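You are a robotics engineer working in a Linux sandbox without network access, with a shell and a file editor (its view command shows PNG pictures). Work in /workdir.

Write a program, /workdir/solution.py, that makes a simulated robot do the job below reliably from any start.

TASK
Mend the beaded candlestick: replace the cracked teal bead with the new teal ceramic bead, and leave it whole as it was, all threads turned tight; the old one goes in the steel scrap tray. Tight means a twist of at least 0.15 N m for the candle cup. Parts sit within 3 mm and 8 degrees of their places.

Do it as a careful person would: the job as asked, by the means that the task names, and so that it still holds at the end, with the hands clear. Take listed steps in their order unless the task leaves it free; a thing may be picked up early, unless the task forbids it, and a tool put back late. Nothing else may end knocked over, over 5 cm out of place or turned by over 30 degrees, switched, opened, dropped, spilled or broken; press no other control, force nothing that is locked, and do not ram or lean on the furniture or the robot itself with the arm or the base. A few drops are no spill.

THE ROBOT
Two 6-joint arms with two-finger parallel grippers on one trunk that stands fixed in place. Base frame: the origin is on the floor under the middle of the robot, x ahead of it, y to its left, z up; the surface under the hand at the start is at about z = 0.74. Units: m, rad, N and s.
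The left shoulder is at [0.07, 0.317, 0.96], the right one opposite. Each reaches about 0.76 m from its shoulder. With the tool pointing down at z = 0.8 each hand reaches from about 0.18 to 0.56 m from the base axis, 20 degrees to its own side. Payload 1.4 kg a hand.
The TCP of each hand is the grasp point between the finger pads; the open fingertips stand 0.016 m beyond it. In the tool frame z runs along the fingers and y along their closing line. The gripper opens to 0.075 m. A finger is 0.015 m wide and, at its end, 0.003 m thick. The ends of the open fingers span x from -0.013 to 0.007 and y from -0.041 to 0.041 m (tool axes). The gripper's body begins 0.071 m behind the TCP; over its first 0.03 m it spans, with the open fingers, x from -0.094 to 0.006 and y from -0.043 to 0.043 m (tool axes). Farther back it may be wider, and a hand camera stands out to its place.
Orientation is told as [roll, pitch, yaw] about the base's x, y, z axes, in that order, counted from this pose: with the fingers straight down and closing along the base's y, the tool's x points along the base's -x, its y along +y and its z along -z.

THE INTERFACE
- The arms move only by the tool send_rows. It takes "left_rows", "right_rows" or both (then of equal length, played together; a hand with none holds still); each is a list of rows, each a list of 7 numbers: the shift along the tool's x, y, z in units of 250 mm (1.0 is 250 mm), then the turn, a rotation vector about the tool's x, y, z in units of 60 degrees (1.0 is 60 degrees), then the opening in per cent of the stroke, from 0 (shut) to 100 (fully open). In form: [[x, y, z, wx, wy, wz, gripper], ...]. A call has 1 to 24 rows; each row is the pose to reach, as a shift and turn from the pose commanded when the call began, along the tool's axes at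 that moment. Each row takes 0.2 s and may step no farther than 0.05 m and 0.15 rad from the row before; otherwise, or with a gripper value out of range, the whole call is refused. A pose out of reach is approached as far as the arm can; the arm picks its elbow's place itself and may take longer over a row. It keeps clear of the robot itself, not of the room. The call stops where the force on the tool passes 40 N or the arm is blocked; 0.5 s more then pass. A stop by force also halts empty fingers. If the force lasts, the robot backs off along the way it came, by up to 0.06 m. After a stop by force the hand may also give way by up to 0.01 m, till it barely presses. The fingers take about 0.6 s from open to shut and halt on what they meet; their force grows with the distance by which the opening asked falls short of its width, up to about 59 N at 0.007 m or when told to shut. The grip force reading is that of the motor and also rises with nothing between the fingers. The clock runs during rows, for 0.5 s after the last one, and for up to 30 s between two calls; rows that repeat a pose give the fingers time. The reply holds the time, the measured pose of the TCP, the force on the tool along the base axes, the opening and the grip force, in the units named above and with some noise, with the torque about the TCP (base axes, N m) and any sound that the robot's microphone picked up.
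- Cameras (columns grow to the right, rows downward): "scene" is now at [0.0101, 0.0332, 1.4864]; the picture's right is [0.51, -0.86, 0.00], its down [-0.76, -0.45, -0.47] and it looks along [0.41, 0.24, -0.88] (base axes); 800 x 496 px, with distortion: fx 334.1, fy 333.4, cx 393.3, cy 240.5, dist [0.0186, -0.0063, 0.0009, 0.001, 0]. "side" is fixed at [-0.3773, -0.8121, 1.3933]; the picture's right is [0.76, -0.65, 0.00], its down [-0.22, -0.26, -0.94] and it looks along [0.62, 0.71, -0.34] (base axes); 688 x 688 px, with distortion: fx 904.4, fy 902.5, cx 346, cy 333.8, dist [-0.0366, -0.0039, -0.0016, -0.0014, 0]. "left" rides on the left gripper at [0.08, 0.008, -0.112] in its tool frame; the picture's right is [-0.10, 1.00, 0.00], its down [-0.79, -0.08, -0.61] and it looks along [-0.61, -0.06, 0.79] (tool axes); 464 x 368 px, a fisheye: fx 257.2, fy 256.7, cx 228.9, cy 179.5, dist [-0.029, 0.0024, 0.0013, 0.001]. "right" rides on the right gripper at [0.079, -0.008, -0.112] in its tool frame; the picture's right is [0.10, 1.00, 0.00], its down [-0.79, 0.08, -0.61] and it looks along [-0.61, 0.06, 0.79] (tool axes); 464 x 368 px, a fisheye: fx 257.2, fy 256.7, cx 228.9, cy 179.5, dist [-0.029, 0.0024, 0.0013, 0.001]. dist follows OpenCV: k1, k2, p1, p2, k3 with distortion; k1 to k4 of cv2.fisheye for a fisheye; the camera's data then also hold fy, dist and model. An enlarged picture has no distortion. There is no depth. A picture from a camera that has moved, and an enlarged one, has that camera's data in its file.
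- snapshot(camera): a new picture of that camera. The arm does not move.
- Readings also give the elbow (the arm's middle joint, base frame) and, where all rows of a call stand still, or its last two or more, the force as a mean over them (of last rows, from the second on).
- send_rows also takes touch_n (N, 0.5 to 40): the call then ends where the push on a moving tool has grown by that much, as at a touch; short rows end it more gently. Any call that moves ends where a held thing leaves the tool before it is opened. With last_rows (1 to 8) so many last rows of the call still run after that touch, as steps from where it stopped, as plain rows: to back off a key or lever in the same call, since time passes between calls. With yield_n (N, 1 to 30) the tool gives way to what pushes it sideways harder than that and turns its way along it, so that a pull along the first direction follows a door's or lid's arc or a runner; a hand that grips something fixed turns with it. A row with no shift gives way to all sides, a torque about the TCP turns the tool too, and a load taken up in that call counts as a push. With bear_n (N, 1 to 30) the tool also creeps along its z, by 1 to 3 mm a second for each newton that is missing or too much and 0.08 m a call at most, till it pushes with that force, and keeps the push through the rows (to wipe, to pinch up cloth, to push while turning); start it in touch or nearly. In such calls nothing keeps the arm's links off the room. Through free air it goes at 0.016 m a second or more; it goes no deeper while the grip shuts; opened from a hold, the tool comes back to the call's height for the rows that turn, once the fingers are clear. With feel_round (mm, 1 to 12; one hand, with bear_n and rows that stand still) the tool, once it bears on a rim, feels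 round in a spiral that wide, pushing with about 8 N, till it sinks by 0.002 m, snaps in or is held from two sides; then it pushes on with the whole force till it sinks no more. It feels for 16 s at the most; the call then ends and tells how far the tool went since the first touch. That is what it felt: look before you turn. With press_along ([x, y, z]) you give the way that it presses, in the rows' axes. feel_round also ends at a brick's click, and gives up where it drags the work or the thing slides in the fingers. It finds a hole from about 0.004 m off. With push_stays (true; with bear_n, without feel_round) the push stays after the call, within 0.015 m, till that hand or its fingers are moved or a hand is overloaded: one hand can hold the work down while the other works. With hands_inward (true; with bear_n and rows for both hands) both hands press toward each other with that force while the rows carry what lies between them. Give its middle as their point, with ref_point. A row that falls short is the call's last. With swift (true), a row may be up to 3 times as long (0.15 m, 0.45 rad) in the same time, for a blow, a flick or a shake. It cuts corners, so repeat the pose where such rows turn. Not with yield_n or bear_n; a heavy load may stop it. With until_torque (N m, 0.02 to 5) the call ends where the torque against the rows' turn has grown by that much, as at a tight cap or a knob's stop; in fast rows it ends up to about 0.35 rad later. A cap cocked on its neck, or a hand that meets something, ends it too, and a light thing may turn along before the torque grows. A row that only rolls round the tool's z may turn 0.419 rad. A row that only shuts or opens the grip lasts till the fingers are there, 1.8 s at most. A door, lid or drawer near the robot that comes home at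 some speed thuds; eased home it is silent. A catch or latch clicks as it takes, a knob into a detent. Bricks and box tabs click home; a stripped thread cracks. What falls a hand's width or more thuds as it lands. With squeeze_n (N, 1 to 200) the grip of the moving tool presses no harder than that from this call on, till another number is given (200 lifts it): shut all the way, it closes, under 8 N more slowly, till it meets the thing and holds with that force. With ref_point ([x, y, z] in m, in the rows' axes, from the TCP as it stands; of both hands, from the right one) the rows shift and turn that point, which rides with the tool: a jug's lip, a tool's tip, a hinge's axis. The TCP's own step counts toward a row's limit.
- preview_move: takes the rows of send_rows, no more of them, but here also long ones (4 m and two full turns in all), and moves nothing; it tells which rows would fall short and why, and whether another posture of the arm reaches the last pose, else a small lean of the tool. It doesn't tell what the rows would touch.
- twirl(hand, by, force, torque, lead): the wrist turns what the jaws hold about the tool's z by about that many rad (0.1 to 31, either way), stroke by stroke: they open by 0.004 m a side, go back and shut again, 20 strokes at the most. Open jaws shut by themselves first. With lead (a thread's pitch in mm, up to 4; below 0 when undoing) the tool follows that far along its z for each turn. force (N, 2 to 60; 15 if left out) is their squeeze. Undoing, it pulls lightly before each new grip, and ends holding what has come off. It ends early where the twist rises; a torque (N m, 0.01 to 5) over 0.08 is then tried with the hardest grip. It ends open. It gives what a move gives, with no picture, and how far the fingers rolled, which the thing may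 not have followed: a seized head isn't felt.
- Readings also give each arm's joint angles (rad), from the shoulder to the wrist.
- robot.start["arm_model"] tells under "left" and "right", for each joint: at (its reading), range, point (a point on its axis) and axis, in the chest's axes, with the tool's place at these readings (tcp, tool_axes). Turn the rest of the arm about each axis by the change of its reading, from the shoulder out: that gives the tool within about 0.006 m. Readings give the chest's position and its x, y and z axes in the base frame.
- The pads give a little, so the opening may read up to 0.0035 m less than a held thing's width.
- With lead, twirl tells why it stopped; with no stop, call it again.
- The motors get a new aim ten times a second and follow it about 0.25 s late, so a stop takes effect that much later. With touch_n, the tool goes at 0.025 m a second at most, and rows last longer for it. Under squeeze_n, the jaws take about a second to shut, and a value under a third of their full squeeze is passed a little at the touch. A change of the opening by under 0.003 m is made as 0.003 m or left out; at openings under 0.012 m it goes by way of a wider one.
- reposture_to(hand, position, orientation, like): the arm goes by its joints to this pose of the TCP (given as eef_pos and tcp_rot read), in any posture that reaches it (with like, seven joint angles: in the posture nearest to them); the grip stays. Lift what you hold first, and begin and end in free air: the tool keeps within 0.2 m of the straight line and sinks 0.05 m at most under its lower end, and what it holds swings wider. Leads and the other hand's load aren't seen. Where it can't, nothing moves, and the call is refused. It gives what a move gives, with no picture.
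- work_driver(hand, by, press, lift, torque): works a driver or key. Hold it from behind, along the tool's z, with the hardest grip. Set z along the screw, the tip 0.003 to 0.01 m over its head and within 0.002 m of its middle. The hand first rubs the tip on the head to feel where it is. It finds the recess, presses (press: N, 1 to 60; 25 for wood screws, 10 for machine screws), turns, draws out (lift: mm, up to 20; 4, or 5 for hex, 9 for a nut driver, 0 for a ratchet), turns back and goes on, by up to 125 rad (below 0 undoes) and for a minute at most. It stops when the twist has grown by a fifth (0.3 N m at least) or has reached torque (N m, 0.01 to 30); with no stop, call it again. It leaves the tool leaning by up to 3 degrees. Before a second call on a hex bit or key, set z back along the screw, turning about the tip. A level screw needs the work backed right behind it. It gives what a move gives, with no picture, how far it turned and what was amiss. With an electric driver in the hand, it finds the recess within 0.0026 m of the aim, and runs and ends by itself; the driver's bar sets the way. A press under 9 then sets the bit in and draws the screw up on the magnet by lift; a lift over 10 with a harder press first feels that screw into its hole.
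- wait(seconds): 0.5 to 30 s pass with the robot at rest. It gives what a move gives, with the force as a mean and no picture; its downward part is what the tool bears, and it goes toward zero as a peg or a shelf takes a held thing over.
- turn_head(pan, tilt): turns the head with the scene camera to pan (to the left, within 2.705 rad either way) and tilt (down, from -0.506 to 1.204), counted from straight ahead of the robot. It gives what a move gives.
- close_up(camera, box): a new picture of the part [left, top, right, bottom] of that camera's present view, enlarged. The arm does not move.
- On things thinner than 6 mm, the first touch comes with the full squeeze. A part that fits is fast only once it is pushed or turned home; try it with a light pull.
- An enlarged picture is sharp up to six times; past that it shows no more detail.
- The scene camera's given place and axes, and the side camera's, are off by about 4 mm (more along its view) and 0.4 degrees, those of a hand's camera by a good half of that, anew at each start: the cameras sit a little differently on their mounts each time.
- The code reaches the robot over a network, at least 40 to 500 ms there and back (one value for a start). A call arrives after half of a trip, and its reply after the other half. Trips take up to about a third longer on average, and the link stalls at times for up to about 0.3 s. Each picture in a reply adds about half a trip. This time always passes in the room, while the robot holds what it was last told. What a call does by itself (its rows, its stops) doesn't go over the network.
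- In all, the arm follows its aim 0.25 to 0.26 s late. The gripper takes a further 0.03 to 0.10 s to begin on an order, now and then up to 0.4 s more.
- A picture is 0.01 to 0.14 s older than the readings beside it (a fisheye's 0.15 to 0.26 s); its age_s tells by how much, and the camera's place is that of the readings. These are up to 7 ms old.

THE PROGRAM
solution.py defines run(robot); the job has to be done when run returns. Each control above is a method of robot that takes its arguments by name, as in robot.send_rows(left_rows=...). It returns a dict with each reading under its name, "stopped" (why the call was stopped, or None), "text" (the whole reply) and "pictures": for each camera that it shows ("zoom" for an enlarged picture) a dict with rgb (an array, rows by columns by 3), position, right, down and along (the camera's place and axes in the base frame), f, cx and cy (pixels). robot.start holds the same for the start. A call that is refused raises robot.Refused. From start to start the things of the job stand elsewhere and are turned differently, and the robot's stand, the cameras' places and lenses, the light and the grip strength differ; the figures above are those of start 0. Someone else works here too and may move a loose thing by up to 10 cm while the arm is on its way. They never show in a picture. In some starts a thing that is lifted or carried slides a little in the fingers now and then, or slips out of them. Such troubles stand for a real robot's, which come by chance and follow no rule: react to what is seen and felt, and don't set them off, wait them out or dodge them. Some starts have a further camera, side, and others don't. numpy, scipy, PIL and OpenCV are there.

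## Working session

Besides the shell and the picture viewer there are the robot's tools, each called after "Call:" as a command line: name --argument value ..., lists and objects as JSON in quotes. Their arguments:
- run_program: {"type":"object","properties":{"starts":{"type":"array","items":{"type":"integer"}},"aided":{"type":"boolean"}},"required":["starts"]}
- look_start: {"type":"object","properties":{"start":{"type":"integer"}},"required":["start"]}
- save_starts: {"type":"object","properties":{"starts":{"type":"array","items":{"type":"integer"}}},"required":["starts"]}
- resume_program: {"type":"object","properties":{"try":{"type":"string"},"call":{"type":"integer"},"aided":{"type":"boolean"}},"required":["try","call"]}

Start 0 reads:
t: 0.0
left_eef_pos: [0.1585, 0.5394, 1.0144]
left_tcp_rot: [0.009, 0.005, 0.003]
left_wrist_force: [-1.5, 0.5, 0.9]
left_wrist_torque: [0.0, 0.02, 0.0]
left_finger_gap: 0.0751
left_finger_force: 0.0
left_joint angles: [-1.03, 0.026, 0.0, 1.663, 1.447, 1.58, -1.026]
left_elbow: [0.074, 0.323, 1.2241]
right_eef_pos: [0.3996, -0.3005, 0.8841]
right_tcp_rot: [-0.004, -0.004, 0.001]
right_wrist_force: [-0.4, -0.6, 0.2]
right_wrist_torque: [-0.01, -0.03, 0.0]
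right_finger_gap: 0.0751
right_finger_force: 0.1
right_joint angles: [0.0, 0.475, 0.0, 1.618, 1.045, 1.574, -0.002]
right_elbow: [0.2011, -0.3, 1.195]
chest position: [-0.0, 0.0, 0.9599]
chest axes: [[1.0, 0.0, 0.0], [0.0, 1.0, 0.0], [0.0, 0.0, 1.0]]
head pan, tilt: [0.534, 1.079]
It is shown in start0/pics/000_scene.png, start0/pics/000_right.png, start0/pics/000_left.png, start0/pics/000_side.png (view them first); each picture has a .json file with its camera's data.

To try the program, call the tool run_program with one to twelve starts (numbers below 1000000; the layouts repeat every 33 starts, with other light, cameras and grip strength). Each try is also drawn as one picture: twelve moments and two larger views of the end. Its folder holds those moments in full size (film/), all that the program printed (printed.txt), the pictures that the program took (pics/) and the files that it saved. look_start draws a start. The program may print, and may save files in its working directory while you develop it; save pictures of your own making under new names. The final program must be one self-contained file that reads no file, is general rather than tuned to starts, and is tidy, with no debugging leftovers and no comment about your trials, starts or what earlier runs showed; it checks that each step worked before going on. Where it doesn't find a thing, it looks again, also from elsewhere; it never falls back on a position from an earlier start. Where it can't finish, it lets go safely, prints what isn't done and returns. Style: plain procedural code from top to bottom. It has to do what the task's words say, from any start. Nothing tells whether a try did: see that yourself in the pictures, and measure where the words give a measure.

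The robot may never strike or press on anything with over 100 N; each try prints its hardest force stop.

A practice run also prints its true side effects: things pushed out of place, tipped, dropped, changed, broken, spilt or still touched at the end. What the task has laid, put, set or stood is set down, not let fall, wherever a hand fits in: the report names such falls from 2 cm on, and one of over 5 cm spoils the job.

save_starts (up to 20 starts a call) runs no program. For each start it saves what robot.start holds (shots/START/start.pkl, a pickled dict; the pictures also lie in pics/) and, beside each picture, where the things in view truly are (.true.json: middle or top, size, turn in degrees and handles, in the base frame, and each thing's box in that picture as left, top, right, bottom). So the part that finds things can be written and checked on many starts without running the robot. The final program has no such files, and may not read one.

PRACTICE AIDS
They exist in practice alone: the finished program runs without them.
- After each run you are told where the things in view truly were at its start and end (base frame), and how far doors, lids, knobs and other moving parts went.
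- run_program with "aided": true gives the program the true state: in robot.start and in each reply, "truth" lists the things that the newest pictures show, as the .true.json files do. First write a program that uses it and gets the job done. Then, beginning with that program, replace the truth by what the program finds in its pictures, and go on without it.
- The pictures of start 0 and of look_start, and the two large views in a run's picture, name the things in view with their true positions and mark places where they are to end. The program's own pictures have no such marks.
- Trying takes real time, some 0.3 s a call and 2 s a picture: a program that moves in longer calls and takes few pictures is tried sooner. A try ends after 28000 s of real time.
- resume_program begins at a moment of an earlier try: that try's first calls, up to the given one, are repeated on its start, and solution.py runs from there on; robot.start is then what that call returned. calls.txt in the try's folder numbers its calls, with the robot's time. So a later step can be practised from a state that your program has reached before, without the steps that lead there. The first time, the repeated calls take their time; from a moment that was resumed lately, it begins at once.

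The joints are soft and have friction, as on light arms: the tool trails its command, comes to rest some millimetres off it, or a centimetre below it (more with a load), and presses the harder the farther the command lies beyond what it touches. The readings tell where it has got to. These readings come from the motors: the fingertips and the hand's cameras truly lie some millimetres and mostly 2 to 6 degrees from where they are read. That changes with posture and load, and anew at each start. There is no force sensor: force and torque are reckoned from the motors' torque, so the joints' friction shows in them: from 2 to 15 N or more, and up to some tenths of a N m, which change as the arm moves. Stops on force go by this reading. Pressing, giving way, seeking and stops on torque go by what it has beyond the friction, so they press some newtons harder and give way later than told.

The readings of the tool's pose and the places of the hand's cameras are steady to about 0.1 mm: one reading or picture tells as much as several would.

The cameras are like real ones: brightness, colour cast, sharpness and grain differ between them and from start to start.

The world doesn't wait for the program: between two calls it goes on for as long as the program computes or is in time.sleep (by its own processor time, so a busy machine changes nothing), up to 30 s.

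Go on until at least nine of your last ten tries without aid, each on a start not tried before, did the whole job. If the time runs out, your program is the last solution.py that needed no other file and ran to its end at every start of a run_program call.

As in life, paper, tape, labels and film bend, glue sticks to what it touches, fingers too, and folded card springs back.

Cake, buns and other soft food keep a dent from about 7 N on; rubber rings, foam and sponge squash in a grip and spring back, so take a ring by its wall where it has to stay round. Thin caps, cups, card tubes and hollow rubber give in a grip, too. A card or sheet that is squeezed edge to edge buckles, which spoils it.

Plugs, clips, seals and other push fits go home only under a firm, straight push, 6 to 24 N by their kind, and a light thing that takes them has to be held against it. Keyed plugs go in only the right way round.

```bash
cd /workdir; ls -laR . | head -50; cat start0/pics/*.json; nproc; free -g; python3 -V; pip list 2>/dev/null
```

```text
.:
total 16
drwxr-xr-x  4 agent agent 4096 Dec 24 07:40 .
drwxr-xr-x 22 root  root  4096 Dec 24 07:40 ..
drwxr-xr-x  2 agent agent 4096 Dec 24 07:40 pics
drwxr-xr-x  3 agent agent 4096 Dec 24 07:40 start0

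./pics:
total 8
drwxr-xr-x 2 agent agent 4096 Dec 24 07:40 .
drwxr-xr-x 4 agent agent 4096 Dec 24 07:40 ..

./start0:
total 12
drwxr-xr-x 3 agent agent 4096 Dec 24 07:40 .
drwxr-xr-x 4 agent agent 4096 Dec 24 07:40 ..
drwxr-xr-x 2 agent agent 4096 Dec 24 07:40 pics

./start0/pics:
total 1568
drwxr-xr-x 2 agent agent   4096 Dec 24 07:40 .
drwxr-xr-x 3 agent agent   4096 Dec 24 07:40 ..
-rw-r--r-- 1 agent agent    272 Jan  1  1970 000_left.json
-rw-r--r-- 1 agent agent 264585 Jan  1  1970 000_left.png
-rw-r--r-- 1 agent agent    273 Jan  1  1970 000_right.json
-rw-r--r-- 1 agent agent 224415 Jan  1  1970 000_right.png
-rw-r--r-- 1 agent agent    275 Jan  1  1970 000_scene.json
-rw-r--r-- 1 agent agent 546791 Jan  1  1970 000_scene.png
-rw-r--r-- 1 agent agent    279 Jan  1  1970 000_side.json
-rw-r--r-- 1 agent agent 539827 Jan  1  1970 000_side.png
{"position": [0.0803, 0.5445, 1.1272], "right": [0.0945, 0.9955, 0.0089], "down": [0.7904, -0.0805, 0.6072], "along": [0.6052, -0.0503, -0.7944], "f": 257.2, "cx": 228.9, "cy": 179.5, "fy": 256.7, "dist": [-0.029, 0.0024, 0.0013, 0.001], "model": "fisheye", "age_s": 0.18}{"position": [0.3199, -0.3083, 0.9957], "right": [-0.0995, 0.995, -0.0035], "down": [0.7851, 0.0806, 0.6142], "along": [0.6114, 0.0583, -0.7891], "f": 257.2, "cx": 228.9, "cy": 179.5, "fy": 256.7, "dist": [-0.029, 0.0024, 0.0013, 0.001], "model": "fisheye", "age_s": 0.191}{"position": [0.0101, 0.0332, 1.4864], "right": [0.5088, -0.8609, 0.0], "down": [-0.7587, -0.4485, -0.4725], "along": [0.4067, 0.2404, -0.8813], "f": 334.1, "cx": 393.3, "cy": 240.5, "fy": 333.4, "dist": [0.0186, -0.0063, 0.0009, 0.001, 0], "model": "radial", "age_s": 0.017}{"position": [-0.3773, -0.8121, 1.3933], "right": [0.7558, -0.6548, 0.0], "down": [-0.2234, -0.2578, -0.94], "along": [0.6155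, 0.7104, -0.3412], "f": 904.4, "cx": 346.0, "cy": 333.8, "fy": 902.5, "dist": [-0.0366, -0.0039, -0.0016, -0.0014, 0], "model": "radial", "age_s": 0.081}2
               total        used        free      shared  buff/cache   available
Mem:               3           0           3           0           0           3
Swap:              0           0           0
Python 3.13.15
```

View /workdir/start0/pics/000_scene.png

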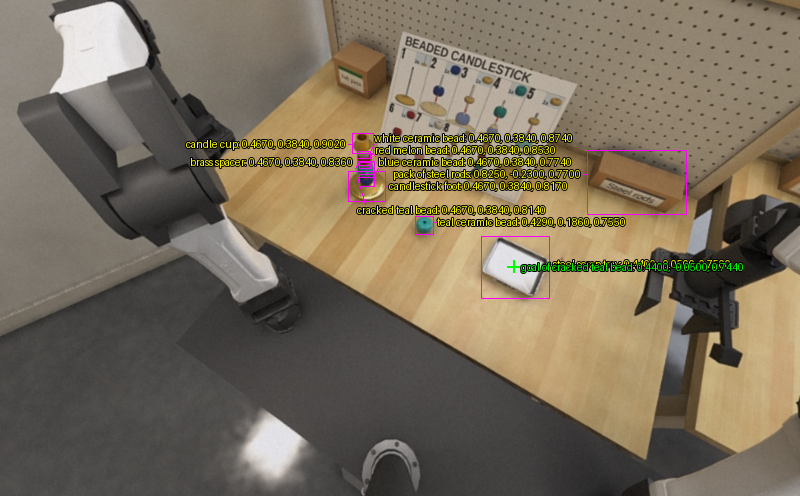

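View /workdir/start0/pics/000_right.png

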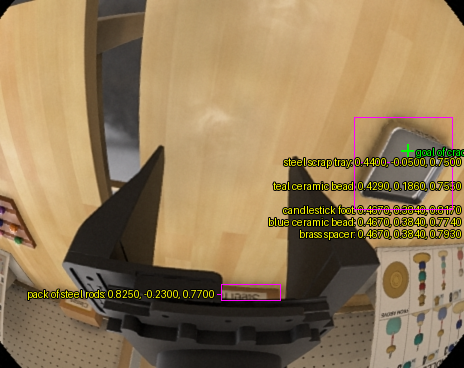

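View /workdir/start0/pics/000_left.png

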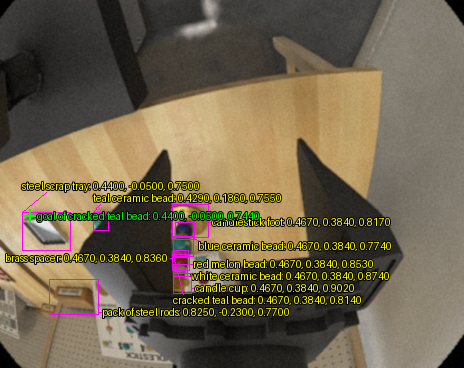

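View /workdir/start0/pics/000_side.png

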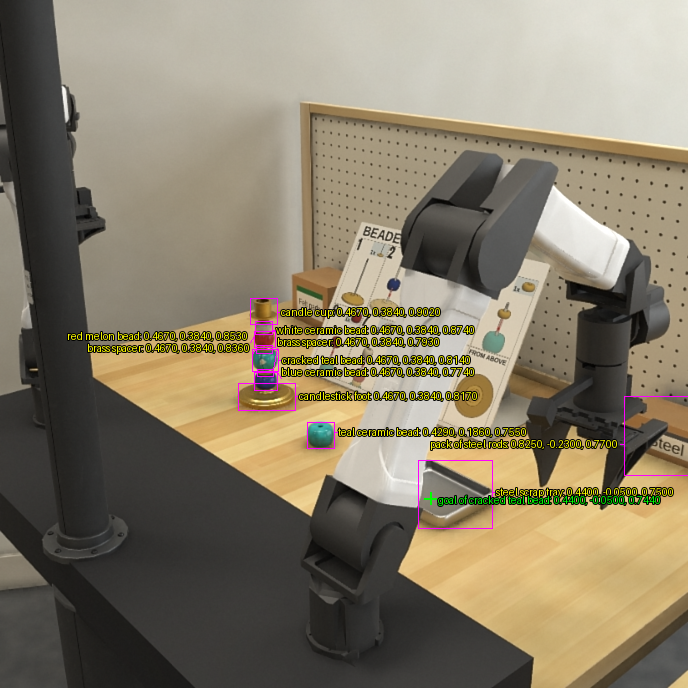

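Call:
save_starts --starts '[0,1,2,3,4,5,6,7,8,9,10,11,12,13,14,15,16,17,18,19]'

```text
shots/0: start.pkl, pics/000_scene.true.json, pics/000_right.true.json, pics/000_left.true.json, pics/000_side.true.json
shots/1: start.pkl, pics/000_scene.true.json, pics/000_right.true.json, pics/000_left.true.json, pics/000_side.true.json
shots/2: start.pkl, pics/000_scene.true.json, pics/000_right.true.json, pics/000_left.true.json, pics/000_side.true.json
shots/3: start.pkl, pics/000_scene.true.json, pics/000_right.true.json, pics/000_left.true.json, pics/000_side.true.json
shots/4: start.pkl, pics/000_scene.true.json, pics/000_right.true.json, pics/000_left.true.json, pics/000_side.true.json
shots/5: start.pkl, pics/000_scene.true.json, pics/000_right.true.json, pics/000_left.true.json, pics/000_side.true.json
shots/6: start.pkl, pics/000_scene.true.json, pics/000_right.true.json, pics/000_left.true.json, pics/000_side.true.json
shots/7: start.pkl, pics/000_scene.true.json, pics/000_right.true.json, pics/000_left.true.json, pics/000_side.true.json
shots/8: start.pkl, pics/000_scene.true.json, pics/000_right.true.json, pics/000_left.true.json, pics/000_side.true.json
shots/9: start.pkl, pics/000_scene.true.json, pics/000_right.true.json, pics/000_left.true.json, pics/000_side.true.json
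shots/10: start.pkl, pics/000_scene.true.json, pics/000_right.true.json, pics/000_left.true.json, pics/000_side.true.json
shots/11: start.pkl, pics/000_scene.true.json, pics/000_right.true.json, pics/000_left.true.json, pics/000_side.true.json
shots/12: start.pkl, pics/000_scene.true.json, pics/000_right.true.json, pics/000_left.true.json, pics/000_side.true.json
shots/13: start.pkl, pics/000_scene.true.json, pics/000_right.true.json, pics/000_left.true.json, pics/000_side.true.json
shots/14: start.pkl, pics/000_scene.true.json, pics/000_right.true.json, pics/000_left.true.json, pics/000_side.true.json
shots/15: start.pkl, pics/000_scene.true.json, pics/000_right.true.json, pics/000_left.true.json, pics/000_side.true.json
shots/16: start.pkl, pics/000_scene.true.json, pics/000_right.true.json, pics/000_left.true.json, pics/000_side.true.json
shots/17: start.pkl, pics/000_scene.true.json, pics/000_right.true.json, pics/000_left.true.json, pics/000_side.true.json
shots/18: start.pkl, pics/000_scene.true.json, pics/000_right.true.json, pics/000_left.true.json, pics/000_side.true.json
shots/19: start.pkl, pics/000_scene.true.json, pics/000_right.true.json, pics/000_left.true.json, pics/000_side.true.json
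```

```bash
cd /workdir; python3 -c "
import numpy, scipy, cv2, PIL
print(numpy.__version__, scipy.__version__, cv2.__version__, PIL.__version__)
try:
    import matplotlib; print('mpl')
except Exception as e: print(e)
try:
    import torch; print('torch')
except Exception as e: print(e)
try:
    import sklearn; print('sk')
except Exception as e: print(e)
"; ls -R shots | head -40
```

```text
2.3.5 1.16.1 4.12.0 12.3.0
No module named 'matplotlib'
No module named 'torch'
No module named 'sklearn'
shots:
0
1
10
11
12
13
14
15
16
17
18
19
2
3
4
5
6
7
8
9

shots/0:
pics
start.pkl

shots/0/pics:
000_left.json
000_left.png
000_left.true.json
000_right.json
000_right.png
000_right.true.json
000_scene.json
000_scene.png
000_scene.true.json
000_side.json
000_side.png
000_side.true.json
```

```bash
cd /workdir; cat shots/0/pics/000_scene.true.json; echo; python3 -c "
import pickle
s=pickle.load(open('shots/0/start.pkl','rb'))
for k,v in s.items():
    if k=='pictures':
        for c,p in v.items(): print(c,{a:(b if a!='rgb' else b.shape) for a,b in p.items()})
    else: print(k,':',v)
"
```

```text
{"time_s": 0.0, "things": [{"name": "candlestick foot", "centre": [0.467, 0.384, 0.817], "size": [0.1, 0.1, 0.154], "yaw": -48.0, "tilt": 0, "foot_top_z": [0.74, 0.894], "box": [348, 171, 385, 201]}, {"name": "blue ceramic bead", "centre": [0.467, 0.384, 0.774], "size": [0.039, 0.039, 0.025], "yaw": -48.0, "tilt": 0, "foot_top_z": [0.762, 0.787], "box": [359, 174, 374, 186]}, {"name": "brass spacer", "centre": [0.467, 0.384, 0.793], "size": [0.026, 0.026, 0.012], "yaw": -48.0, "tilt": 0, "foot_top_z": [0.787, 0.799]}, {"name": "teal ceramic bead", "centre": [0.429, 0.186, 0.755], "size": [0.043, 0.043, 0.031], "yaw": 38.0, "tilt": 0, "foot_top_z": [0.74, 0.771], "box": [415, 216, 433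, 234]}, {"name": "brass spacer", "centre": [0.467, 0.384, 0.836], "size": [0.026, 0.026, 0.012], "yaw": -48.0, "tilt": 0, "foot_top_z": [0.83, 0.842], "box": [359, 162, 370, 168]}, {"name": "red melon bead", "centre": [0.467, 0.384, 0.853], "size": [0.035, 0.035, 0.023], "yaw": -48.0, "tilt": 0, "foot_top_z": [0.842, 0.865], "box": [357, 153, 371, 165]}, {"name": "white ceramic bead", "centre": [0.467, 0.384, 0.874], "size": [0.028, 0.028, 0.018], "yaw": -48.0, "tilt": 0, "foot_top_z": [0.865, 0.883], "box": [357, 151, 370, 158]}, {"name": "candle cup", "centre": [0.467, 0.384, 0.902], "size": [0.047, 0.045, 0.038], "yaw": -48.0, "tilt": 0, "foot_top_z": [0.883, 0.921], "box": [352, 133, 373, 153]}, {"name": "cracked teal bead", "centre": [0.467, 0.384, 0.814], "size": [0.043, 0.043, 0.031], "yaw": -48.0, "tilt": 0, "foot_top_z": [0.799, 0.83], "box": [357, 161, 374, 177]}, {"name": "w scrap tray", "top": [0.44, -0.05, 0.744], "size": [0.124, 0.104], "yaw": -90.0}, {"name": "steel scrap tray", "centre": [0.44, -0.05, 0.75], "size": [0.13, 0.11, 0.02], "yaw": -90.0, "tilt": 0, "foot_top_z": [0.74, 0.76], "box": [481, 236, 549, 298]}, {"name": "pack of steel rods", "centre": [0.825, -0.23, 0.77], "size": [0.2, 0.08, 0.06], "yaw": -87.0, "tilt": 0, "foot_top_z": [0.74, 0.8], "box": [587, 150, 686, 214]}]}
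stopped : None
text : t: 0.0
left_eef_pos: [0.1585, 0.5394, 1.0144]
left_tcp_rot: [0.009, 0.005, 0.003]
left_wrist_force: [-1.5, 0.5, 0.9]
left_wrist_torque: [0.0, 0.02, 0.0]
left_finger_gap: 0.0751
left_finger_force: 0.0
left_joint angles: [-1.03, 0.026, 0.0, 1.663, 1.447, 1.58, -1.026]
left_elbow: [0.074, 0.323, 1.2241]
right_eef_pos: [0.3996, -0.3005, 0.8841]
right_tcp_rot: [-0.004, -0.004, 0.001]
right_wrist_force: [-0.4, -0.6, 0.2]
right_wrist_torque: [-0.01, -0.03, 0.0]
right_finger_gap: 0.0751
right_finger_force: 0.1
right_joint angles: [0.0, 0.475, 0.0, 1.618, 1.045, 1.574, -0.002]
right_elbow: [0.2011, -0.3, 1.195]
chest position: [-0.0, 0.0, 0.9599]
chest axes: [[1.0, 0.0, 0.0], [0.0, 1.0, 0.0], [0.0, 0.0, 1.0]]
head pan, tilt: [0.534, 1.079]
t : 0.0
left_eef_pos : [0.1585, 0.5394, 1.0144]
left_tcp_rot : [0.009, 0.005, 0.003]
left_wrist_force : [-1.5, 0.5, 0.9]
left_wrist_torque : [0.0, 0.02, 0.0]
left_finger_gap : 0.0751
left_finger_force : 0.0
left_joint angles : [-1.03, 0.026, 0.0, 1.663, 1.447, 1.58, -1.026]
left_elbow : [0.074, 0.323, 1.2241]
right_eef_pos : [0.3996, -0.3005, 0.8841]
right_tcp_rot : [-0.004, -0.004, 0.001]
right_wrist_force : [-0.4, -0.6, 0.2]
right_wrist_torque : [-0.01, -0.03, 0.0]
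right_finger_gap : 0.0751
right_finger_force : 0.1
right_joint angles : [0.0, 0.475, 0.0, 1.618, 1.045, 1.574, -0.002]
right_elbow : [0.2011, -0.3, 1.195]
chest position : [-0.0, 0.0, 0.9599]
chest axes : [[1.0, 0.0, 0.0], [0.0, 1.0, 0.0], [0.0, 0.0, 1.0]]
head pan, tilt : [0.534, 1.079]
scene {'position': array([0.0101, 0.0332, 1.4864]), 'right': array([ 0.5088, -0.8609,  0.    ]), 'down': array([-0.7587, -0.4485, -0.4725]), 'along': array([ 0.4067,  0.2404, -0.8813]), 'f': 334.1, 'cx': 393.3, 'cy': 240.5, 'fy': 333.4, 'dist': array([ 0.0186, -0.0063,  0.0009,  0.001 ,  0.    ]), 'model': 'radial', 'age_s': 0.017, 'rgb': (496, 800, 3)}
right {'position': array([ 0.3199, -0.3083,  0.9957]), 'right': array([-0.0995,  0.995 , -0.0035]), 'down': array([0.7851, 0.0806, 0.6142]), 'along': array([ 0.6114,  0.0583, -0.7891]), 'f': 257.2, 'cx': 228.9, 'cy': 179.5, 'fy': 256.7, 'dist': array([-0.029 ,  0.0024,  0.0013,  0.001 ]), 'model': 'fisheye', 'age_s': 0.191, 'rgb': (368, 464, 3)}
left {'position': array([0.0803, 0.5445, 1.1272]), 'right': array([0.0945, 0.9955, 0.0089]), 'down': array([ 0.7904, -0.0805,  0.6072]), 'along': array([ 0.6052, -0.0503, -0.7944]), 'f': 257.2, 'cx': 228.9, 'cy': 179.5, 'fy': 256.7, 'dist': array([-0.029 ,  0.0024,  0.0013,  0.001 ]), 'model': 'fisheye', 'age_s': 0.18, 'rgb': (368, 464, 3)}
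side {'position': array([-0.3773, -0.8121,  1.3933]), 'right': array([ 0.7558, -0.6548,  0.    ]), 'down': array([-0.2234, -0.2578, -0.94  ]), 'along': array([ 0.6155,  0.7104, -0.3412]), 'f': 904.4, 'cx': 346.0, 'cy': 333.8, 'fy': 902.5, 'dist': array([-0.0366, -0.0039, -0.0016, -0.0014,  0.    ]), 'model': 'radial', 'age_s': 0.081, 'rgb': (688, 688, 3)}
arm_model : {'left': {'at': [-1.0294, 0.02601, 0.0, 1.6633, 1.4467, 1.58005, -1.02608], 'range': [[-2.58309, 3.01942], [-1.53589, 2.05949], [0.0, 0.0], [0.03491, 3.05433], [-1.53589, 1.53589], [0.03491, 3.10669], [-2.05949, 2.05949]], 'point': [[0.06, 0.3, -0.0409], [0.0703, 0.3171, 0.0], [0.0703, 0.3171, 0.0], [0.0739, 0.323, 0.2639], [0.2029, 0.5376, 0.2945], [0.2234, 0.5718, 0.2207], [0.2029, 0.5383, 0.1852]], 'axis': [[0.0, 0.0, -1.0], [-0.857, 0.5153, 0.0], [0.0, 0.0, 0.0], [-0.857, 0.5153, 0.0], [-0.857, 0.5153, 0.0], [0.5153, 0.857, 0.0055], [0.005, -0.0095, 0.9999]], 'slides': [False, False, False, False, False, False, False], 'tcp': [0.1583, 0.5394, 0.0544], 'tool_axes': [[-1.0, -0.0033, 0.005], [-0.0033, 1.0, 0.0095], [-0.005, 0.0095, -0.9999]]}, 'right': {'at': [0.00052, 0.47421, 0.0, 1.61879, 1.04528, 1.57429, -0.00157], 'range': [[-2.58309, 3.01942], [-1.53589, 2.05949], [0.0, 0.0], [0.03491, 3.05433], [-1.53589, 1.53589], [0.03491, 3.10669], [-2.05949, 2.05949]], 'point': [[0.06, -0.3, -0.0409], [0.08, -0.3, 0.0], [0.08, -0.3, 0.0], [0.2006, -0.2999, 0.2349], [0.4428, -0.2998, 0.1647], [0.4826, -0.2998, 0.0908], [0.4432, -0.2999, 0.0554]], 'axis': [[0.0, 0.0, 1.0], [-0.0005, 1.0, 0.0], [0.0, 0.0, 0.0], [-0.0005, 1.0, 0.0], [-0.0005, 1.0, 0.0], [-1.0, -0.0005, -0.0034], [0.0034, -0.0034, -1.0]], 'slides': [False, False, False, False, False, False, False], 'tcp': [0.3996, -0.3005, -0.0758], 'tool_axes': [[-1.0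, -0.0021, -0.0034], [-0.0021, 1.0, -0.0034], [0.0034, -0.0034, -1.0]]}}
```

Call:
save_starts --starts '[20,21,22,23,24,25,26,27,28,29,30,31,32]'

```text
shots/20: start.pkl, pics/000_scene.true.json, pics/000_right.true.json, pics/000_left.true.json, pics/000_side.true.json
shots/21: start.pkl, pics/000_scene.true.json, pics/000_right.true.json, pics/000_left.true.json, pics/000_side.true.json
shots/22: start.pkl, pics/000_scene.true.json, pics/000_right.true.json, pics/000_left.true.json, pics/000_side.true.json
shots/23: start.pkl, pics/000_scene.true.json, pics/000_right.true.json, pics/000_left.true.json, pics/000_side.true.json
shots/24: start.pkl, pics/000_scene.true.json, pics/000_right.true.json, pics/000_left.true.json, pics/000_side.true.json
shots/25: start.pkl, pics/000_scene.true.json, pics/000_right.true.json, pics/000_left.true.json, pics/000_side.true.json
shots/26: start.pkl, pics/000_scene.true.json, pics/000_right.true.json, pics/000_left.true.json, pics/000_side.true.json
shots/27: start.pkl, pics/000_scene.true.json, pics/000_right.true.json, pics/000_left.true.json, pics/000_side.true.json
shots/28: start.pkl, pics/000_scene.true.json, pics/000_right.true.json, pics/000_left.true.json, pics/000_side.true.json
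shots/29: start.pkl, pics/000_scene.true.json, pics/000_right.true.json, pics/000_left.true.json, pics/000_side.true.json
shots/30: start.pkl, pics/000_scene.true.json, pics/000_right.true.json, pics/000_left.true.json, pics/000_side.true.json
shots/31: start.pkl, pics/000_scene.true.json, pics/000_right.true.json, pics/000_left.true.json, pics/000_side.true.json
shots/32: start.pkl, pics/000_scene.true.json, pics/000_right.true.json, pics/000_left.true.json, pics/000_side.true.json
```

```bash
cd /workdir; mkdir -p dev; cat > dev/summ.py <<'E'
import pickle, json, glob, os
for i in range(33):
    s=pickle.load(open(f'shots/{i}/start.pkl','rb'))
    th={}
    for f in glob.glob(f'shots/{i}/pics/*.true.json'):
        for t in json.load(open(f))['things']:
            th[(t['name'],tuple(t.get('centre',t.get('top'))))]=t
    print('==',i, list(s['pictures']), 'L',s['left_eef_pos'],s['left_tcp_rot'],'R',s['right_eef_pos'],s['right_tcp_rot'],'head',s['head pan, tilt'],s['chest position'], s['pictures']['scene']['rgb'].shape, s['pictures']['scene']['f'])
    for (n,c),t in sorted(th.items(), key=lambda kv:(kv[0][1][0],kv[0][1][2])):
        print('   ',n,c,t['size'],t['yaw'],t.get('foot_top_z'))
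E
python3 dev/summ.py > dev/summ.txt; head -90 dev/summ.txt; grep == dev/summ.txt
```

```text
== 0 ['scene', 'right', 'left', 'side'] L [0.1585, 0.5394, 1.0144] [0.009, 0.005, 0.003] R [0.3996, -0.3005, 0.8841] [-0.004, -0.004, 0.001] head [0.534, 1.079] [-0.0, 0.0, 0.9599] (496, 800, 3) 334.1
    teal ceramic bead (0.429, 0.186, 0.755) [0.043, 0.043, 0.031] 38.0 [0.74, 0.771]
    w scrap tray (0.44, -0.05, 0.744) [0.124, 0.104] -90.0 None
    steel scrap tray (0.44, -0.05, 0.75) [0.13, 0.11, 0.02] -90.0 [0.74, 0.76]
    blue ceramic bead (0.467, 0.384, 0.774) [0.039, 0.039, 0.025] -48.0 [0.762, 0.787]
    brass spacer (0.467, 0.384, 0.793) [0.026, 0.026, 0.012] -48.0 [0.787, 0.799]
    cracked teal bead (0.467, 0.384, 0.814) [0.043, 0.043, 0.031] -48.0 [0.799, 0.83]
    candlestick foot (0.467, 0.384, 0.817) [0.1, 0.1, 0.154] -48.0 [0.74, 0.894]
    brass spacer (0.467, 0.384, 0.836) [0.026, 0.026, 0.012] -48.0 [0.83, 0.842]
    red melon bead (0.467, 0.384, 0.853) [0.035, 0.035, 0.023] -48.0 [0.842, 0.865]
    white ceramic bead (0.467, 0.384, 0.874) [0.028, 0.028, 0.018] -48.0 [0.865, 0.883]
    candle cup (0.467, 0.384, 0.902) [0.047, 0.045, 0.038] -48.0 [0.883, 0.921]
    pack of steel rods (0.825, -0.23, 0.77) [0.2, 0.08, 0.06] -87.0 [0.74, 0.8]
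== 1 ['scene', 'right', 'left', 'side'] L [0.285, 0.274, 1.0144] [0.002, 0.0, 0.0] R [0.3992, -0.3009, 0.8844] [-0.004, -0.002, 0.002] head [0.332, 1.009] [0.0001, 0.0002, 0.9601] (496, 800, 3) 339.8
    blue ceramic bead (0.382, 0.231, 0.774) [0.039, 0.039, 0.025] -13.0 [0.762, 0.787]
    brass spacer (0.382, 0.231, 0.793) [0.026, 0.026, 0.012] -13.0 [0.787, 0.799]
    cracked teal bead (0.382, 0.231, 0.814) [0.043, 0.043, 0.031] -13.0 [0.799, 0.83]
    candlestick foot (0.382, 0.231, 0.817) [0.1, 0.1, 0.154] -13.0 [0.74, 0.894]
    brass spacer (0.382, 0.231, 0.836) [0.026, 0.026, 0.012] -13.0 [0.83, 0.842]
    red melon bead (0.382, 0.231, 0.853) [0.035, 0.035, 0.023] -13.0 [0.842, 0.865]
    white ceramic bead (0.382, 0.231, 0.874) [0.028, 0.028, 0.018] -13.0 [0.865, 0.883]
    candle cup (0.382, 0.231, 0.902) [0.047, 0.045, 0.038] -13.0 [0.883, 0.921]
    w scrap tray (0.49, 0.0, 0.744) [0.124, 0.104] -90.0 None
    steel scrap tray (0.49, 0.0, 0.75) [0.13, 0.11, 0.02] -90.0 [0.74, 0.76]
    teal ceramic bead (0.53, 0.34, 0.755) [0.043, 0.043, 0.031] -110.0 [0.74, 0.771]
== 2 ['scene', 'right', 'left', 'side'] L [0.2508, 0.3053, 1.0146] [0.003, 0.002, -0.004] R [0.3998, -0.2993, 0.8843] [0.002, -0.007, 0.002] head [0.091, 1.045] [0.0001, 0.0001, 0.96] (496, 800, 3) 418.8
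    blue ceramic bead (0.41, 0.248, 0.774) [0.039, 0.039, 0.025] -114.0 [0.762, 0.787]
    brass spacer (0.41, 0.248, 0.793) [0.026, 0.026, 0.012] -114.0 [0.787, 0.799]
    cracked teal bead (0.41, 0.248, 0.814) [0.043, 0.043, 0.031] -114.0 [0.799, 0.83]
    candlestick foot (0.41, 0.248, 0.817) [0.1, 0.1, 0.154] -114.0 [0.74, 0.894]
    brass spacer (0.41, 0.248, 0.836) [0.026, 0.026, 0.012] -114.0 [0.83, 0.842]
    red melon bead (0.41, 0.248, 0.853) [0.035, 0.035, 0.023] -114.0 [0.842, 0.865]
    white ceramic bead (0.41, 0.248, 0.874) [0.028, 0.028, 0.018] -114.0 [0.865, 0.883]
    candle cup (0.41, 0.248, 0.902) [0.047, 0.045, 0.038] -114.0 [0.883, 0.921]
    teal ceramic bead (0.45, 0.106, 0.755) [0.043, 0.043, 0.031] -110.0 [0.74, 0.771]
    w scrap tray (0.54, -0.1, 0.744) [0.124, 0.104] -90.0 None
    steel scrap tray (0.54, -0.1, 0.75) [0.13, 0.11, 0.02] -90.0 [0.74, 0.76]
== 3 ['scene', 'right', 'left', 'side'] L [0.3084, 0.2471, 1.0147] [-0.003, -0.004, -0.002] R [0.3993, -0.2989, 0.8844] [0.003, -0.003, 0.003] head [0.204, 1.091] [0.0, 0.0, 0.9599] (496, 800, 3) 417.7
    blue ceramic bead (0.302, 0.135, 0.774) [0.039, 0.039, 0.025] -96.0 [0.762, 0.787]
    brass spacer (0.302, 0.135, 0.793) [0.026, 0.026, 0.012] -96.0 [0.787, 0.799]
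    cracked teal bead (0.302, 0.135, 0.814) [0.043, 0.043, 0.031] -96.0 [0.799, 0.83]
    candlestick foot (0.302, 0.135, 0.817) [0.1, 0.1, 0.154] -96.0 [0.74, 0.894]
    brass spacer (0.302, 0.135, 0.836) [0.026, 0.026, 0.012] -96.0 [0.83, 0.842]
    red melon bead (0.302, 0.135, 0.853) [0.035, 0.035, 0.023] -96.0 [0.842, 0.865]
    white ceramic bead (0.302, 0.135, 0.874) [0.028, 0.028, 0.018] -96.0 [0.865, 0.883]
    candle cup (0.302, 0.135, 0.902) [0.047, 0.045, 0.038] -96.0 [0.883, 0.921]
    w scrap tray (0.44, -0.1, 0.744) [0.124, 0.104] -90.0 None
    steel scrap tray (0.44, -0.1, 0.75) [0.13, 0.11, 0.02] -90.0 [0.74, 0.76]
    teal ceramic bead (0.468, 0.277, 0.755) [0.043, 0.043, 0.031] 176.0 [0.74, 0.771]
    leaflet (0.659, 0.124, 0.873) [0.42, 0.193, 0.265] -82.0 [0.74, 1.005]
    pack of steel rods (0.825, -0.28, 0.77) [0.2, 0.08, 0.06] -87.0 [0.74, 0.8]
== 4 ['scene', 'right', 'left', 'side'] L [0.2892, 0.2694, 1.0145] [0.002, 0.002, -0.002] R [0.3998, -0.3006, 0.8845] [-0.003, -0.005, 0.002] head [0.483, 0.918] [0.0, -0.0001, 0.9599] (496, 800, 3) 354.7
    teal ceramic bead (0.31, 0.318, 0.755) [0.043, 0.043, 0.031] -15.0 [0.74, 0.771]
    blue ceramic bead (0.335, 0.139, 0.774) [0.039, 0.039, 0.025] -107.0 [0.762, 0.787]
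    brass spacer (0.335, 0.139, 0.793) [0.026, 0.026, 0.012] -107.0 [0.787, 0.799]
    cracked teal bead (0.335, 0.139, 0.814) [0.043, 0.043, 0.031] -107.0 [0.799, 0.83]
    candlestick foot (0.335, 0.139, 0.817) [0.1, 0.1, 0.154] -107.0 [0.74, 0.894]
    brass spacer (0.335, 0.139, 0.836) [0.026, 0.026, 0.012] -107.0 [0.83, 0.842]
    red melon bead (0.335, 0.139, 0.853) [0.035, 0.035, 0.023] -107.0 [0.842, 0.865]
    white ceramic bead (0.335, 0.139, 0.874) [0.028, 0.028, 0.018] -107.0 [0.865, 0.883]
    candle cup (0.335, 0.139, 0.902) [0.047, 0.045, 0.038] -107.0 [0.883, 0.921]
    w scrap tray (0.44, -0.05, 0.744) [0.124, 0.104] -90.0 None
    steel scrap tray (0.44, -0.05, 0.75) [0.13, 0.11, 0.02] -90.0 [0.74, 0.76]
    leaflet (0.647, 0.215, 0.873) [0.42, 0.193, 0.265] -96.0 [0.74, 1.005]
    pack of steel rods (0.825, -0.23, 0.77) [0.2, 0.08, 0.06] -87.0 [0.74, 0.8]
== 5 ['scene', 'right', 'left', 'side'] L [0.3124, 0.2388, 1.0152] [-0.004, 0.007, -0.003] R [0.3999, -0.299, 0.8842] [0.003, -0.007, 0.004] head [0.281, 0.986] [-0.0001, 0.0, 0.96] (496, 800, 3) 343.1
    blue ceramic bead (0.451, 0.18, 0.774) [0.039, 0.039, 0.025] -99.0 [0.762, 0.787]
    brass spacer (0.451, 0.18, 0.793) [0.026, 0.026, 0.012] -99.0 [0.787, 0.799]
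    cracked teal bead (0.451, 0.18, 0.814) [0.043, 0.043, 0.031] -99.0 [0.799, 0.83]
    candlestick foot (0.451, 0.18, 0.817) [0.1, 0.1, 0.154] -99.0 [0.74, 0.894]
    brass spacer (0.451, 0.18, 0.836) [0.026, 0.026, 0.012] -99.0 [0.83, 0.842]
    red melon bead (0.451, 0.18, 0.853) [0.035, 0.035, 0.023] -99.0 [0.842, 0.865]
    white ceramic bead (0.451, 0.18, 0.874) [0.028, 0.028, 0.018] -99.0 [0.865, 0.883]
    candle cup (0.451, 0.18, 0.902) [0.047, 0.045, 0.038] -99.0 [0.883, 0.921]
    teal ceramic bead (0.494, 0.386, 0.755) [0.043, 0.043, 0.031] 157.0 [0.74, 0.771]
    w scrap tray (0.59, -0.05, 0.744) [0.124, 0.104] -90.0 None
    steel scrap tray (0.59, -0.05, 0.75) [0.13, 0.11, 0.02] -90.0 [0.74, 0.76]
== 6 ['scene', 'right', 'left', 'side'] L [0.2995, 0.1491, 1.0148] [0.002, -0.002, -0.002] R [0.2644, -0.0707, 1.0149] [0.0, -0.004, 0.002] head [0.15, 1.065] [-0.0, 0.0002, 0.96] (496, 800, 3) 395.6
    teal ceramic bead (0.304, 0.103, 0.755) [0.043, 0.043, 0.031] 142.0 [0.74, 0.771]
    blue ceramic bead (0.411, 0.102, 0.774) [0.039, 0.039, 0.025] -101.0 [0.762, 0.787]
    brass spacer (0.411, 0.102, 0.793) [0.026, 0.026, 0.012] -101.0 [0.787, 0.799]
    cracked teal bead (0.411, 0.102, 0.814) [0.043, 0.043, 0.031] -101.0 [0.799, 0.83]
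    candlestick foot (0.411, 0.102, 0.817) [0.1, 0.1, 0.154] -101.0 [0.74, 0.894]
    brass spacer (0.411, 0.102, 0.836) [0.026, 0.026, 0.012] -101.0 [0.83, 0.842]
    red melon bead (0.411, 0.102, 0.853) [0.035, 0.035, 0.023] -101.0 [0.842, 0.865]
    white ceramic bead (0.411, 0.102, 0.874) [0.028, 0.028, 0.018] -101.0 [0.865, 0.883]
    candle cup (0.411, 0.102, 0.902) [0.047, 0.045, 0.038] -101.0 [0.883, 0.921]
    w scrap tray (0.44, -0.15, 0.744) [0.124, 0.104] -90.0 None
    steel scrap tray (0.44, -0.15, 0.75) [0.13, 0.11, 0.02] -90.0 [0.74, 0.76]
    leaflet (0.69, 0.171, 0.873) [0.42, 0.193, 0.265] -86.0 [0.74, 1.005]
== 0 ['scene', 'right', 'left', 'side'] L [0.1585, 0.5394, 1.0144] [0.009, 0.005, 0.003] R [0.3996, -0.3005, 0.8841] [-0.004, -0.004, 0.001] head [0.534, 1.079] [-0.0, 0.0, 0.9599] (496, 800, 3) 334.1
== 1 ['scene', 'right', 'left', 'side'] L [0.285, 0.274, 1.0144] [0.002, 0.0, 0.0] R [0.3992, -0.3009, 0.8844] [-0.004, -0.002, 0.002] head [0.332, 1.009] [0.0001, 0.0002, 0.9601] (496, 800, 3) 339.8
== 2 ['scene', 'right', 'left', 'side'] L [0.2508, 0.3053, 1.0146] [0.003, 0.002, -0.004] R [0.3998, -0.2993, 0.8843] [0.002, -0.007, 0.002] head [0.091, 1.045] [0.0001, 0.0001, 0.96] (496, 800, 3) 418.8
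== 3 ['scene', 'right', 'left', 'side'] L [0.3084, 0.2471, 1.0147] [-0.003, -0.004, -0.002] R [0.3993, -0.2989, 0.8844] [0.003, -0.003, 0.003] head [0.204, 1.091] [0.0, 0.0, 0.9599] (496, 800, 3) 417.7
== 4 ['scene', 'right', 'left', 'side'] L [0.2892, 0.2694, 1.0145] [0.002, 0.002, -0.002] R [0.3998, -0.3006, 0.8845] [-0.003, -0.005, 0.002] head [0.483, 0.918] [0.0, -0.0001, 0.9599] (496, 800, 3) 354.7
== 5 ['scene', 'right', 'left', 'side'] L [0.3124, 0.2388, 1.0152] [-0.004, 0.007, -0.003] R [0.3999, -0.299, 0.8842] [0.003, -0.007, 0.004] head [0.281, 0.986] [-0.0001, 0.0, 0.96] (496, 800, 3) 343.1
== 6 ['scene', 'right', 'left', 'side'] L [0.2995, 0.1491, 1.0148] [0.002, -0.002, -0.002] R [0.2644, -0.0707, 1.0149] [0.0, -0.004, 0.002] head [0.15, 1.065] [-0.0, 0.0002, 0.96] (496, 800, 3) 395.6
== 7 ['scene', 'right', 'left', 'side'] L [0.2779, 0.1843, 1.0147] [-0.005, 0.002, -0.003] R [0.271, -0.0406, 1.015] [0.012, -0.005, 0.003] head [0.209, 0.948] [0.0001, 0.0, 0.96] (496, 800, 3) 375.7
== 8 ['scene', 'right', 'left', 'side'] L [0.2949, 0.1576, 1.0148] [-0.004, -0.002, -0.002] R [0.3068, -0.1335, 1.0149] [-0.004, 0.0, 0.002] head [-0.237, 1.14] [0.0, 0.0001, 0.96] (496, 800, 3) 326.4
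== 9 ['scene', 'right', 'left', 'side'] L [0.3008, 0.145, 1.0148] [0.007, 0.004, -0.002] R [0.2885, -0.1679, 1.0147] [0.006, 0.0, 0.001] head [-0.255, 1.077] [0.0001, 0.0001, 0.96] (496, 800, 3) 333.6
== 10 ['scene', 'right', 'left', 'side'] L [0.3239, 0.2262, 1.0148] [0.002, -0.002, -0.002] R [0.2657, -0.0619, 1.0147] [0.005, 0.004, 0.004] head [0.077, 0.956] [0.0, -0.0, 0.96] (496, 800, 3) 306.5
== 11 ['scene', 'right', 'left', 'side'] L [0.2675, 0.3749, 1.0147] [0.003, 0.0, -0.002] R [0.3994, -0.3002, 0.8843] [-0.003, -0.004, 0.003] head [0.457, 0.855] [0.0001, -0.0, 0.96] (496, 800, 3) 361.9
== 12 ['scene', 'right', 'left', 'side'] L [0.3115, 0.2425, 1.015] [0.004, 0.005, -0.002] R [0.399, -0.3005, 0.8846] [-0.002, -0.002, 0.002] head [0.105, 1.07] [-0.0001, 0.0003, 0.9601] (496, 800, 3) 344.6
== 13 ['scene', 'right', 'left', 'side'] L [0.2866, 0.1706, 1.015] [-0.004, 0.002, -0.002] R [0.2674, -0.0587, 1.0149] [0.002, -0.002, 0.004] head [0.183, 0.929] [-0.0, 0.0001, 0.96] (496, 800, 3) 338.5
== 14 ['scene', 'right', 'left', 'side'] L [0.2461, 0.3399, 1.0148] [0.003, 0.003, -0.003] R [0.3994, -0.3008, 0.8843] [-0.002, -0.003, 0.002] head [0.696, 0.93] [-0.0002, 0.0001, 0.96] (496, 800, 3) 308.8
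== 15 ['scene', 'right', 'left', 'side'] L [0.2975, 0.2594, 1.0147] [-0.004, 0.0, -0.002] R [0.3989, -0.299, 0.8843] [0.003, -0.002, 0.003] head [0.195, 1.031] [-0.0, -0.0001, 0.96] (496, 800, 3) 336.3
== 16 ['scene', 'right', 'left', 'side'] L [0.3075, 0.2995, 1.0153] [-0.002, 0.002, -0.004] R [0.2991, -0.2579, 1.0148] [0.005, -0.002, 0.002] head [-0.321, 1.08] [0.0001, 0.0001, 0.9602] (496, 800, 3) 306.0
== 17 ['scene', 'right', 'left', 'side'] L [0.285, 0.2737, 1.0148] [0.002, 0.002, -0.001] R [0.3992, -0.301, 0.8844] [-0.003, -0.002, 0.002] head [0.272, 0.958] [-0.0001, 0.0, 0.9599] (496, 800, 3) 350.9
== 18 ['scene', 'right', 'left', 'side'] L [0.2829, 0.2773, 1.0146] [0.002, -0.003, -0.002] R [0.3998, -0.3006, 0.8844] [-0.003, -0.005, 0.002] head [-0.028, 1.028] [0.0, 0.0, 0.9598] (496, 800, 3) 348.1
== 19 ['scene', 'right', 'left', 'side'] L [0.2817, 0.2763, 1.0146] [-0.002, 0.002, -0.002] R [0.4004, -0.2996, 0.8844] [0.005, -0.007, 0.0] head [0.559, 0.953] [0.0, -0.0001, 0.9599] (496, 800, 3) 308.6
== 20 ['scene', 'right', 'left', 'side'] L [0.3113, 0.3456, 1.0146] [0.005, 0.0, -0.003] R [0.3995, -0.3006, 0.8843] [-0.004, -0.004, 0.002] head [0.295, 0.911] [-0.0, -0.0001, 0.9599] (496, 800, 3) 408.6
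== 21 ['scene', 'right', 'left', 'side'] L [0.3103, 0.245, 1.0147] [0.002, -0.001, -0.002] R [0.2712, -0.0294, 1.0141] [0.009, -0.002, 0.001] head [0.325, 0.972] [0.0001, -0.0, 0.96] (496, 800, 3) 313.3
== 22 ['scene', 'right', 'left', 'side'] L [0.3126, 0.2409, 1.0147] [-0.004, -0.002, -0.001] R [0.3988, -0.2992, 0.8843] [0.003, -0.002, 0.004] head [0.0, 1.079] [0.0, 0.0, 0.9599] (496, 800, 3) 367.6
== 23 ['scene', 'right', 'left', 'side'] L [0.2806, 0.3643, 1.0144] [0.003, 0.0, -0.002] R [0.3991, -0.3006, 0.8845] [-0.003, -0.002, 0.001] head [0.712, 0.956] [0.0001, -0.0002, 0.9599] (496, 800, 3) 322.0
== 24 ['scene', 'right', 'left', 'side'] L [0.328, 0.2687, 1.0146] [0.0, -0.009, 0.0] R [0.3994, -0.3007, 0.8843] [-0.004, -0.002, 0.002] head [0.48, 0.963] [-0.0001, 0.0003, 0.9599] (496, 800, 3) 361.3
== 25 ['scene', 'right', 'left', 'side'] L [0.2702, 0.0434, 1.015] [0.0, -0.002, -0.002] R [0.3092, -0.2456, 1.0148] [0.004, -0.001, 0.002] head [-0.405, 1.025] [0.0, 0.0001, 0.9599] (496, 800, 3) 403.4
== 26 ['scene', 'right', 'left', 'side'] L [0.3045, 0.3127, 1.0147] [0.002, 0.002, -0.003] R [0.3998, -0.3009, 0.8844] [-0.003, -0.005, 0.002] head [0.243, 1.016] [-0.0002, 0.0, 0.9601] (496, 800, 3) 386.2
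== 27 ['scene', 'right', 'left', 'side'] L [0.2615, 0.0801, 1.0148] [-0.002, -0.002, -0.002] R [0.2906, -0.166, 1.015] [-0.003, -0.003, 0.004] head [-0.14, 0.941] [-0.0002, 0.0001, 0.9598] (496, 800, 3) 313.9
== 28 ['scene', 'right', 'left', 'side'] L [0.2798, 0.278, 1.0147] [-0.003, 0.001, -0.002] R [0.4002, -0.3011, 0.8841] [-0.007, -0.007, 0.002] head [0.262, 1.073] [-0.0, 0.0001, 0.9602] (496, 800, 3) 323.7
== 29 ['scene', 'right', 'left', 'side'] L [0.3057, 0.3876, 1.0151] [0.0, 0.007, 0.011] R [0.4004, -0.3005, 0.8844] [-0.004, -0.007, 0.004] head [0.002, 0.92] [-0.0001, 0.0001, 0.9603] (496, 800, 3) 358.4
== 30 ['scene', 'right', 'left', 'side'] L [0.2826, 0.2737, 1.0148] [-0.002, 0.009, -0.002] R [0.3998, -0.2993, 0.8843] [0.004, -0.005, 0.003] head [0.646, 0.853] [0.0001, -0.0002, 0.9603] (496, 800, 3) 422.0
== 31 ['scene', 'right', 'left', 'side'] L [0.2896, 0.2685, 1.0145] [-0.004, 0.0, -0.002] R [0.3991, -0.3002, 0.8841] [-0.002, -0.003, 0.004] head [0.323, 0.815] [0.0002, -0.0001, 0.96] (496, 800, 3) 361.1
== 32 ['scene', 'right', 'left', 'side'] L [0.3266, 0.2232, 1.0148] [0.003, -0.004, -0.002] R [0.265, -0.0661, 1.015] [0.004, 0.0, 0.002] head [0.058, 1.031] [-0.0, -0.0, 0.9599] (496, 800, 3) 393.5
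```

```bash
cd /workdir; cat > dev/summ2.py <<'E'
import pickle, json, glob, os
import numpy as np
from PIL import Image, ImageDraw
im=Image.new('RGB',(1000,900),'white'); d=ImageDraw.Draw(im)
def P(x,y): return (500-y*900, 850-x*900)
for i in range(33):
    th={}
    for f in glob.glob(f'shots/{i}/pics/*.true.json'):
        for t in json.load(open(f))['things']:
            th.setdefault(t['name'],set()).add((tuple(t.get('centre',t.get('top'))),tuple(t['size']),t['yaw']))
    g=lambda n: list(th[n])[0][0][:2] if n in th else None
    print(i,'stick',g('candlestick foot'),'new',g('teal ceramic bead'),'tray',g('steel scrap tray'),list(th['steel scrap tray'])[0][2],'leaflet',g('leaflet'), 'd=%.3f'%np.hypot(*(np.array(g('candlestick foot'))-g('teal ceramic bead'))), {k:g(k) for k in th if k not in ('candlestick foot','teal ceramic bead','steel scrap tray','w scrap tray','leaflet','blue ceramic bead','brass spacer','cracked teal bead','red melon bead','white ceramic bead','candle cup')}, list(th['candle cup'])[0][0][2], list(th['cracked teal bead'])[0][0][2])
E
python3 dev/summ2.py
python3 - <<'E'
from PIL import Image
for k in range(3):
    im=Image.new('RGB',(1600,1488))
    for j in range(6):
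        im.paste(Image.open(f'/workdir/shots/{k*6+j+1}/pics/000_scene.png'),((j%2)*800,(j//2)*496))
    im.save(f'/workdir/dev/m{k}.png')
im=Image.open('/workdir/shots/0/pics/000_side.png').crop((220,270,380,470)).resize((960,1200),Image.LANCZOS); im.save('/workdir/dev/c.png')
E
```

```text
0 stick (0.467, 0.384) new (0.429, 0.186) tray (0.44, -0.05) -90.0 leaflet None d=0.202 {'pack of steel rods': (0.825, -0.23)} 0.902 0.814
1 stick (0.382, 0.231) new (0.53, 0.34) tray (0.49, 0.0) -90.0 leaflet None d=0.184 {} 0.902 0.814
2 stick (0.41, 0.248) new (0.45, 0.106) tray (0.54, -0.1) -90.0 leaflet None d=0.148 {} 0.902 0.814
3 stick (0.302, 0.135) new (0.468, 0.277) tray (0.44, -0.1) -90.0 leaflet (0.659, 0.124) d=0.218 {'pack of steel rods': (0.825, -0.28)} 0.902 0.814
4 stick (0.335, 0.139) new (0.31, 0.318) tray (0.44, -0.05) -90.0 leaflet (0.647, 0.215) d=0.181 {'pack of steel rods': (0.825, -0.23)} 0.902 0.814
5 stick (0.451, 0.18) new (0.494, 0.386) tray (0.59, -0.05) -90.0 leaflet None d=0.210 {} 0.902 0.814
6 stick (0.411, 0.102) new (0.304, 0.103) tray (0.44, -0.15) -90.0 leaflet (0.69, 0.171) d=0.107 {} 0.902 0.814
7 stick (0.547, 0.19) new (0.385, 0.101) tray (0.518, -0.039) -35.0 leaflet None d=0.185 {} 0.902 0.814
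8 stick (0.407, 0.029) new (0.291, 0.16) tray (0.44, -0.15) -90.0 leaflet (0.631, 0.089) d=0.175 {} 0.902 0.814
9 stick (0.449, 0.007) new (0.411, 0.162) tray (0.49, -0.2) -90.0 leaflet None d=0.160 {} 0.902 0.814
10 stick (0.479, 0.172) new (0.46, 0.345) tray (0.54, -0.15) -90.0 leaflet (0.703, 0.197) d=0.174 {} 0.902 0.814
11 stick (0.483, 0.271) new (0.385, 0.203) tray (0.466, 0.007) -157.0 leaflet None d=0.119 {} 0.902 0.814
12 stick (0.411, 0.155) new (0.271, 0.185) tray (0.44, -0.15) -90.0 leaflet (0.625, 0.213) d=0.143 {'pack of steel rods': (0.825, -0.33)} 0.902 0.814
13 stick (0.542, 0.15) new (0.487, 0.427) tray (0.54, -0.05) -90.0 leaflet None d=0.282 {} 0.902 0.814
14 stick (0.355, 0.206) new (0.563, 0.272) tray (0.46, 0.003) -178.0 leaflet None d=0.218 {} 0.902 0.814
15 stick (0.435, 0.149) new (0.376, 0.391) tray (0.49, -0.05) -90.0 leaflet (0.703, 0.275) d=0.249 {} 0.902 0.814
16 stick (0.357, -0.089) new (0.441, 0.03) tray (0.276, -0.347) -135.0 leaflet (0.601, -0.23) d=0.146 {} 0.902 0.814
17 stick (0.481, 0.241) new (0.38, 0.36) tray (0.49, -0.05) -90.0 leaflet None d=0.156 {} 0.902 0.814
18 stick (0.47, 0.242) new (0.477, 0.099) tray (0.49, -0.15) -90.0 leaflet (0.653, 0.172) d=0.143 {} 0.902 0.814
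19 stick (0.411, 0.251) new (0.257, 0.333) tray (0.44, -0.05) -90.0 leaflet (0.639, 0.072) d=0.174 {'pack of steel rods': (0.825, -0.23)} 0.902 0.814
20 stick (0.544, 0.265) new (0.409, 0.345) tray (0.54, 0.0) -90.0 leaflet None d=0.157 {} 0.902 0.814
21 stick (0.513, 0.203) new (0.402, 0.293) tray (0.49, -0.05) -90.0 leaflet None d=0.143 {} 0.902 0.814
22 stick (0.375, 0.142) new (0.255, 0.294) tray (0.44, -0.15) -90.0 leaflet None d=0.194 {'pack of steel rods': (0.825, -0.33)} 0.902 0.814Traceback (most recent call last):
  File "/workdir/dev/summ2.py", line 12, in <module>
    print(i,'stick',g('candlestick foot'),'new',g('teal ceramic bead'),'tray',g('steel scrap tray'),list(th['steel scrap tray'])[0][2],'leaflet',g('leaflet'), 'd=%.3f'%np.hypot(*(np.array(g('candlestick foot'))-g('teal ceramic bead'))), {k:g(k) for k in th if k not in ('candlestick foot','teal ceramic bead','steel scrap tray','w scrap tray','leaflet','blue ceramic bead','brass spacer','cracked teal bead','red melon bead','white ceramic bead','candle cup')}, list(th['candle cup'])[0][0][2], list(th['cracked teal bead'])[0][0][2])
                                                                                                         ~~^^^^^^^^^^^^^^^^^^^^
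KeyError: 'steel scrap tray'
```

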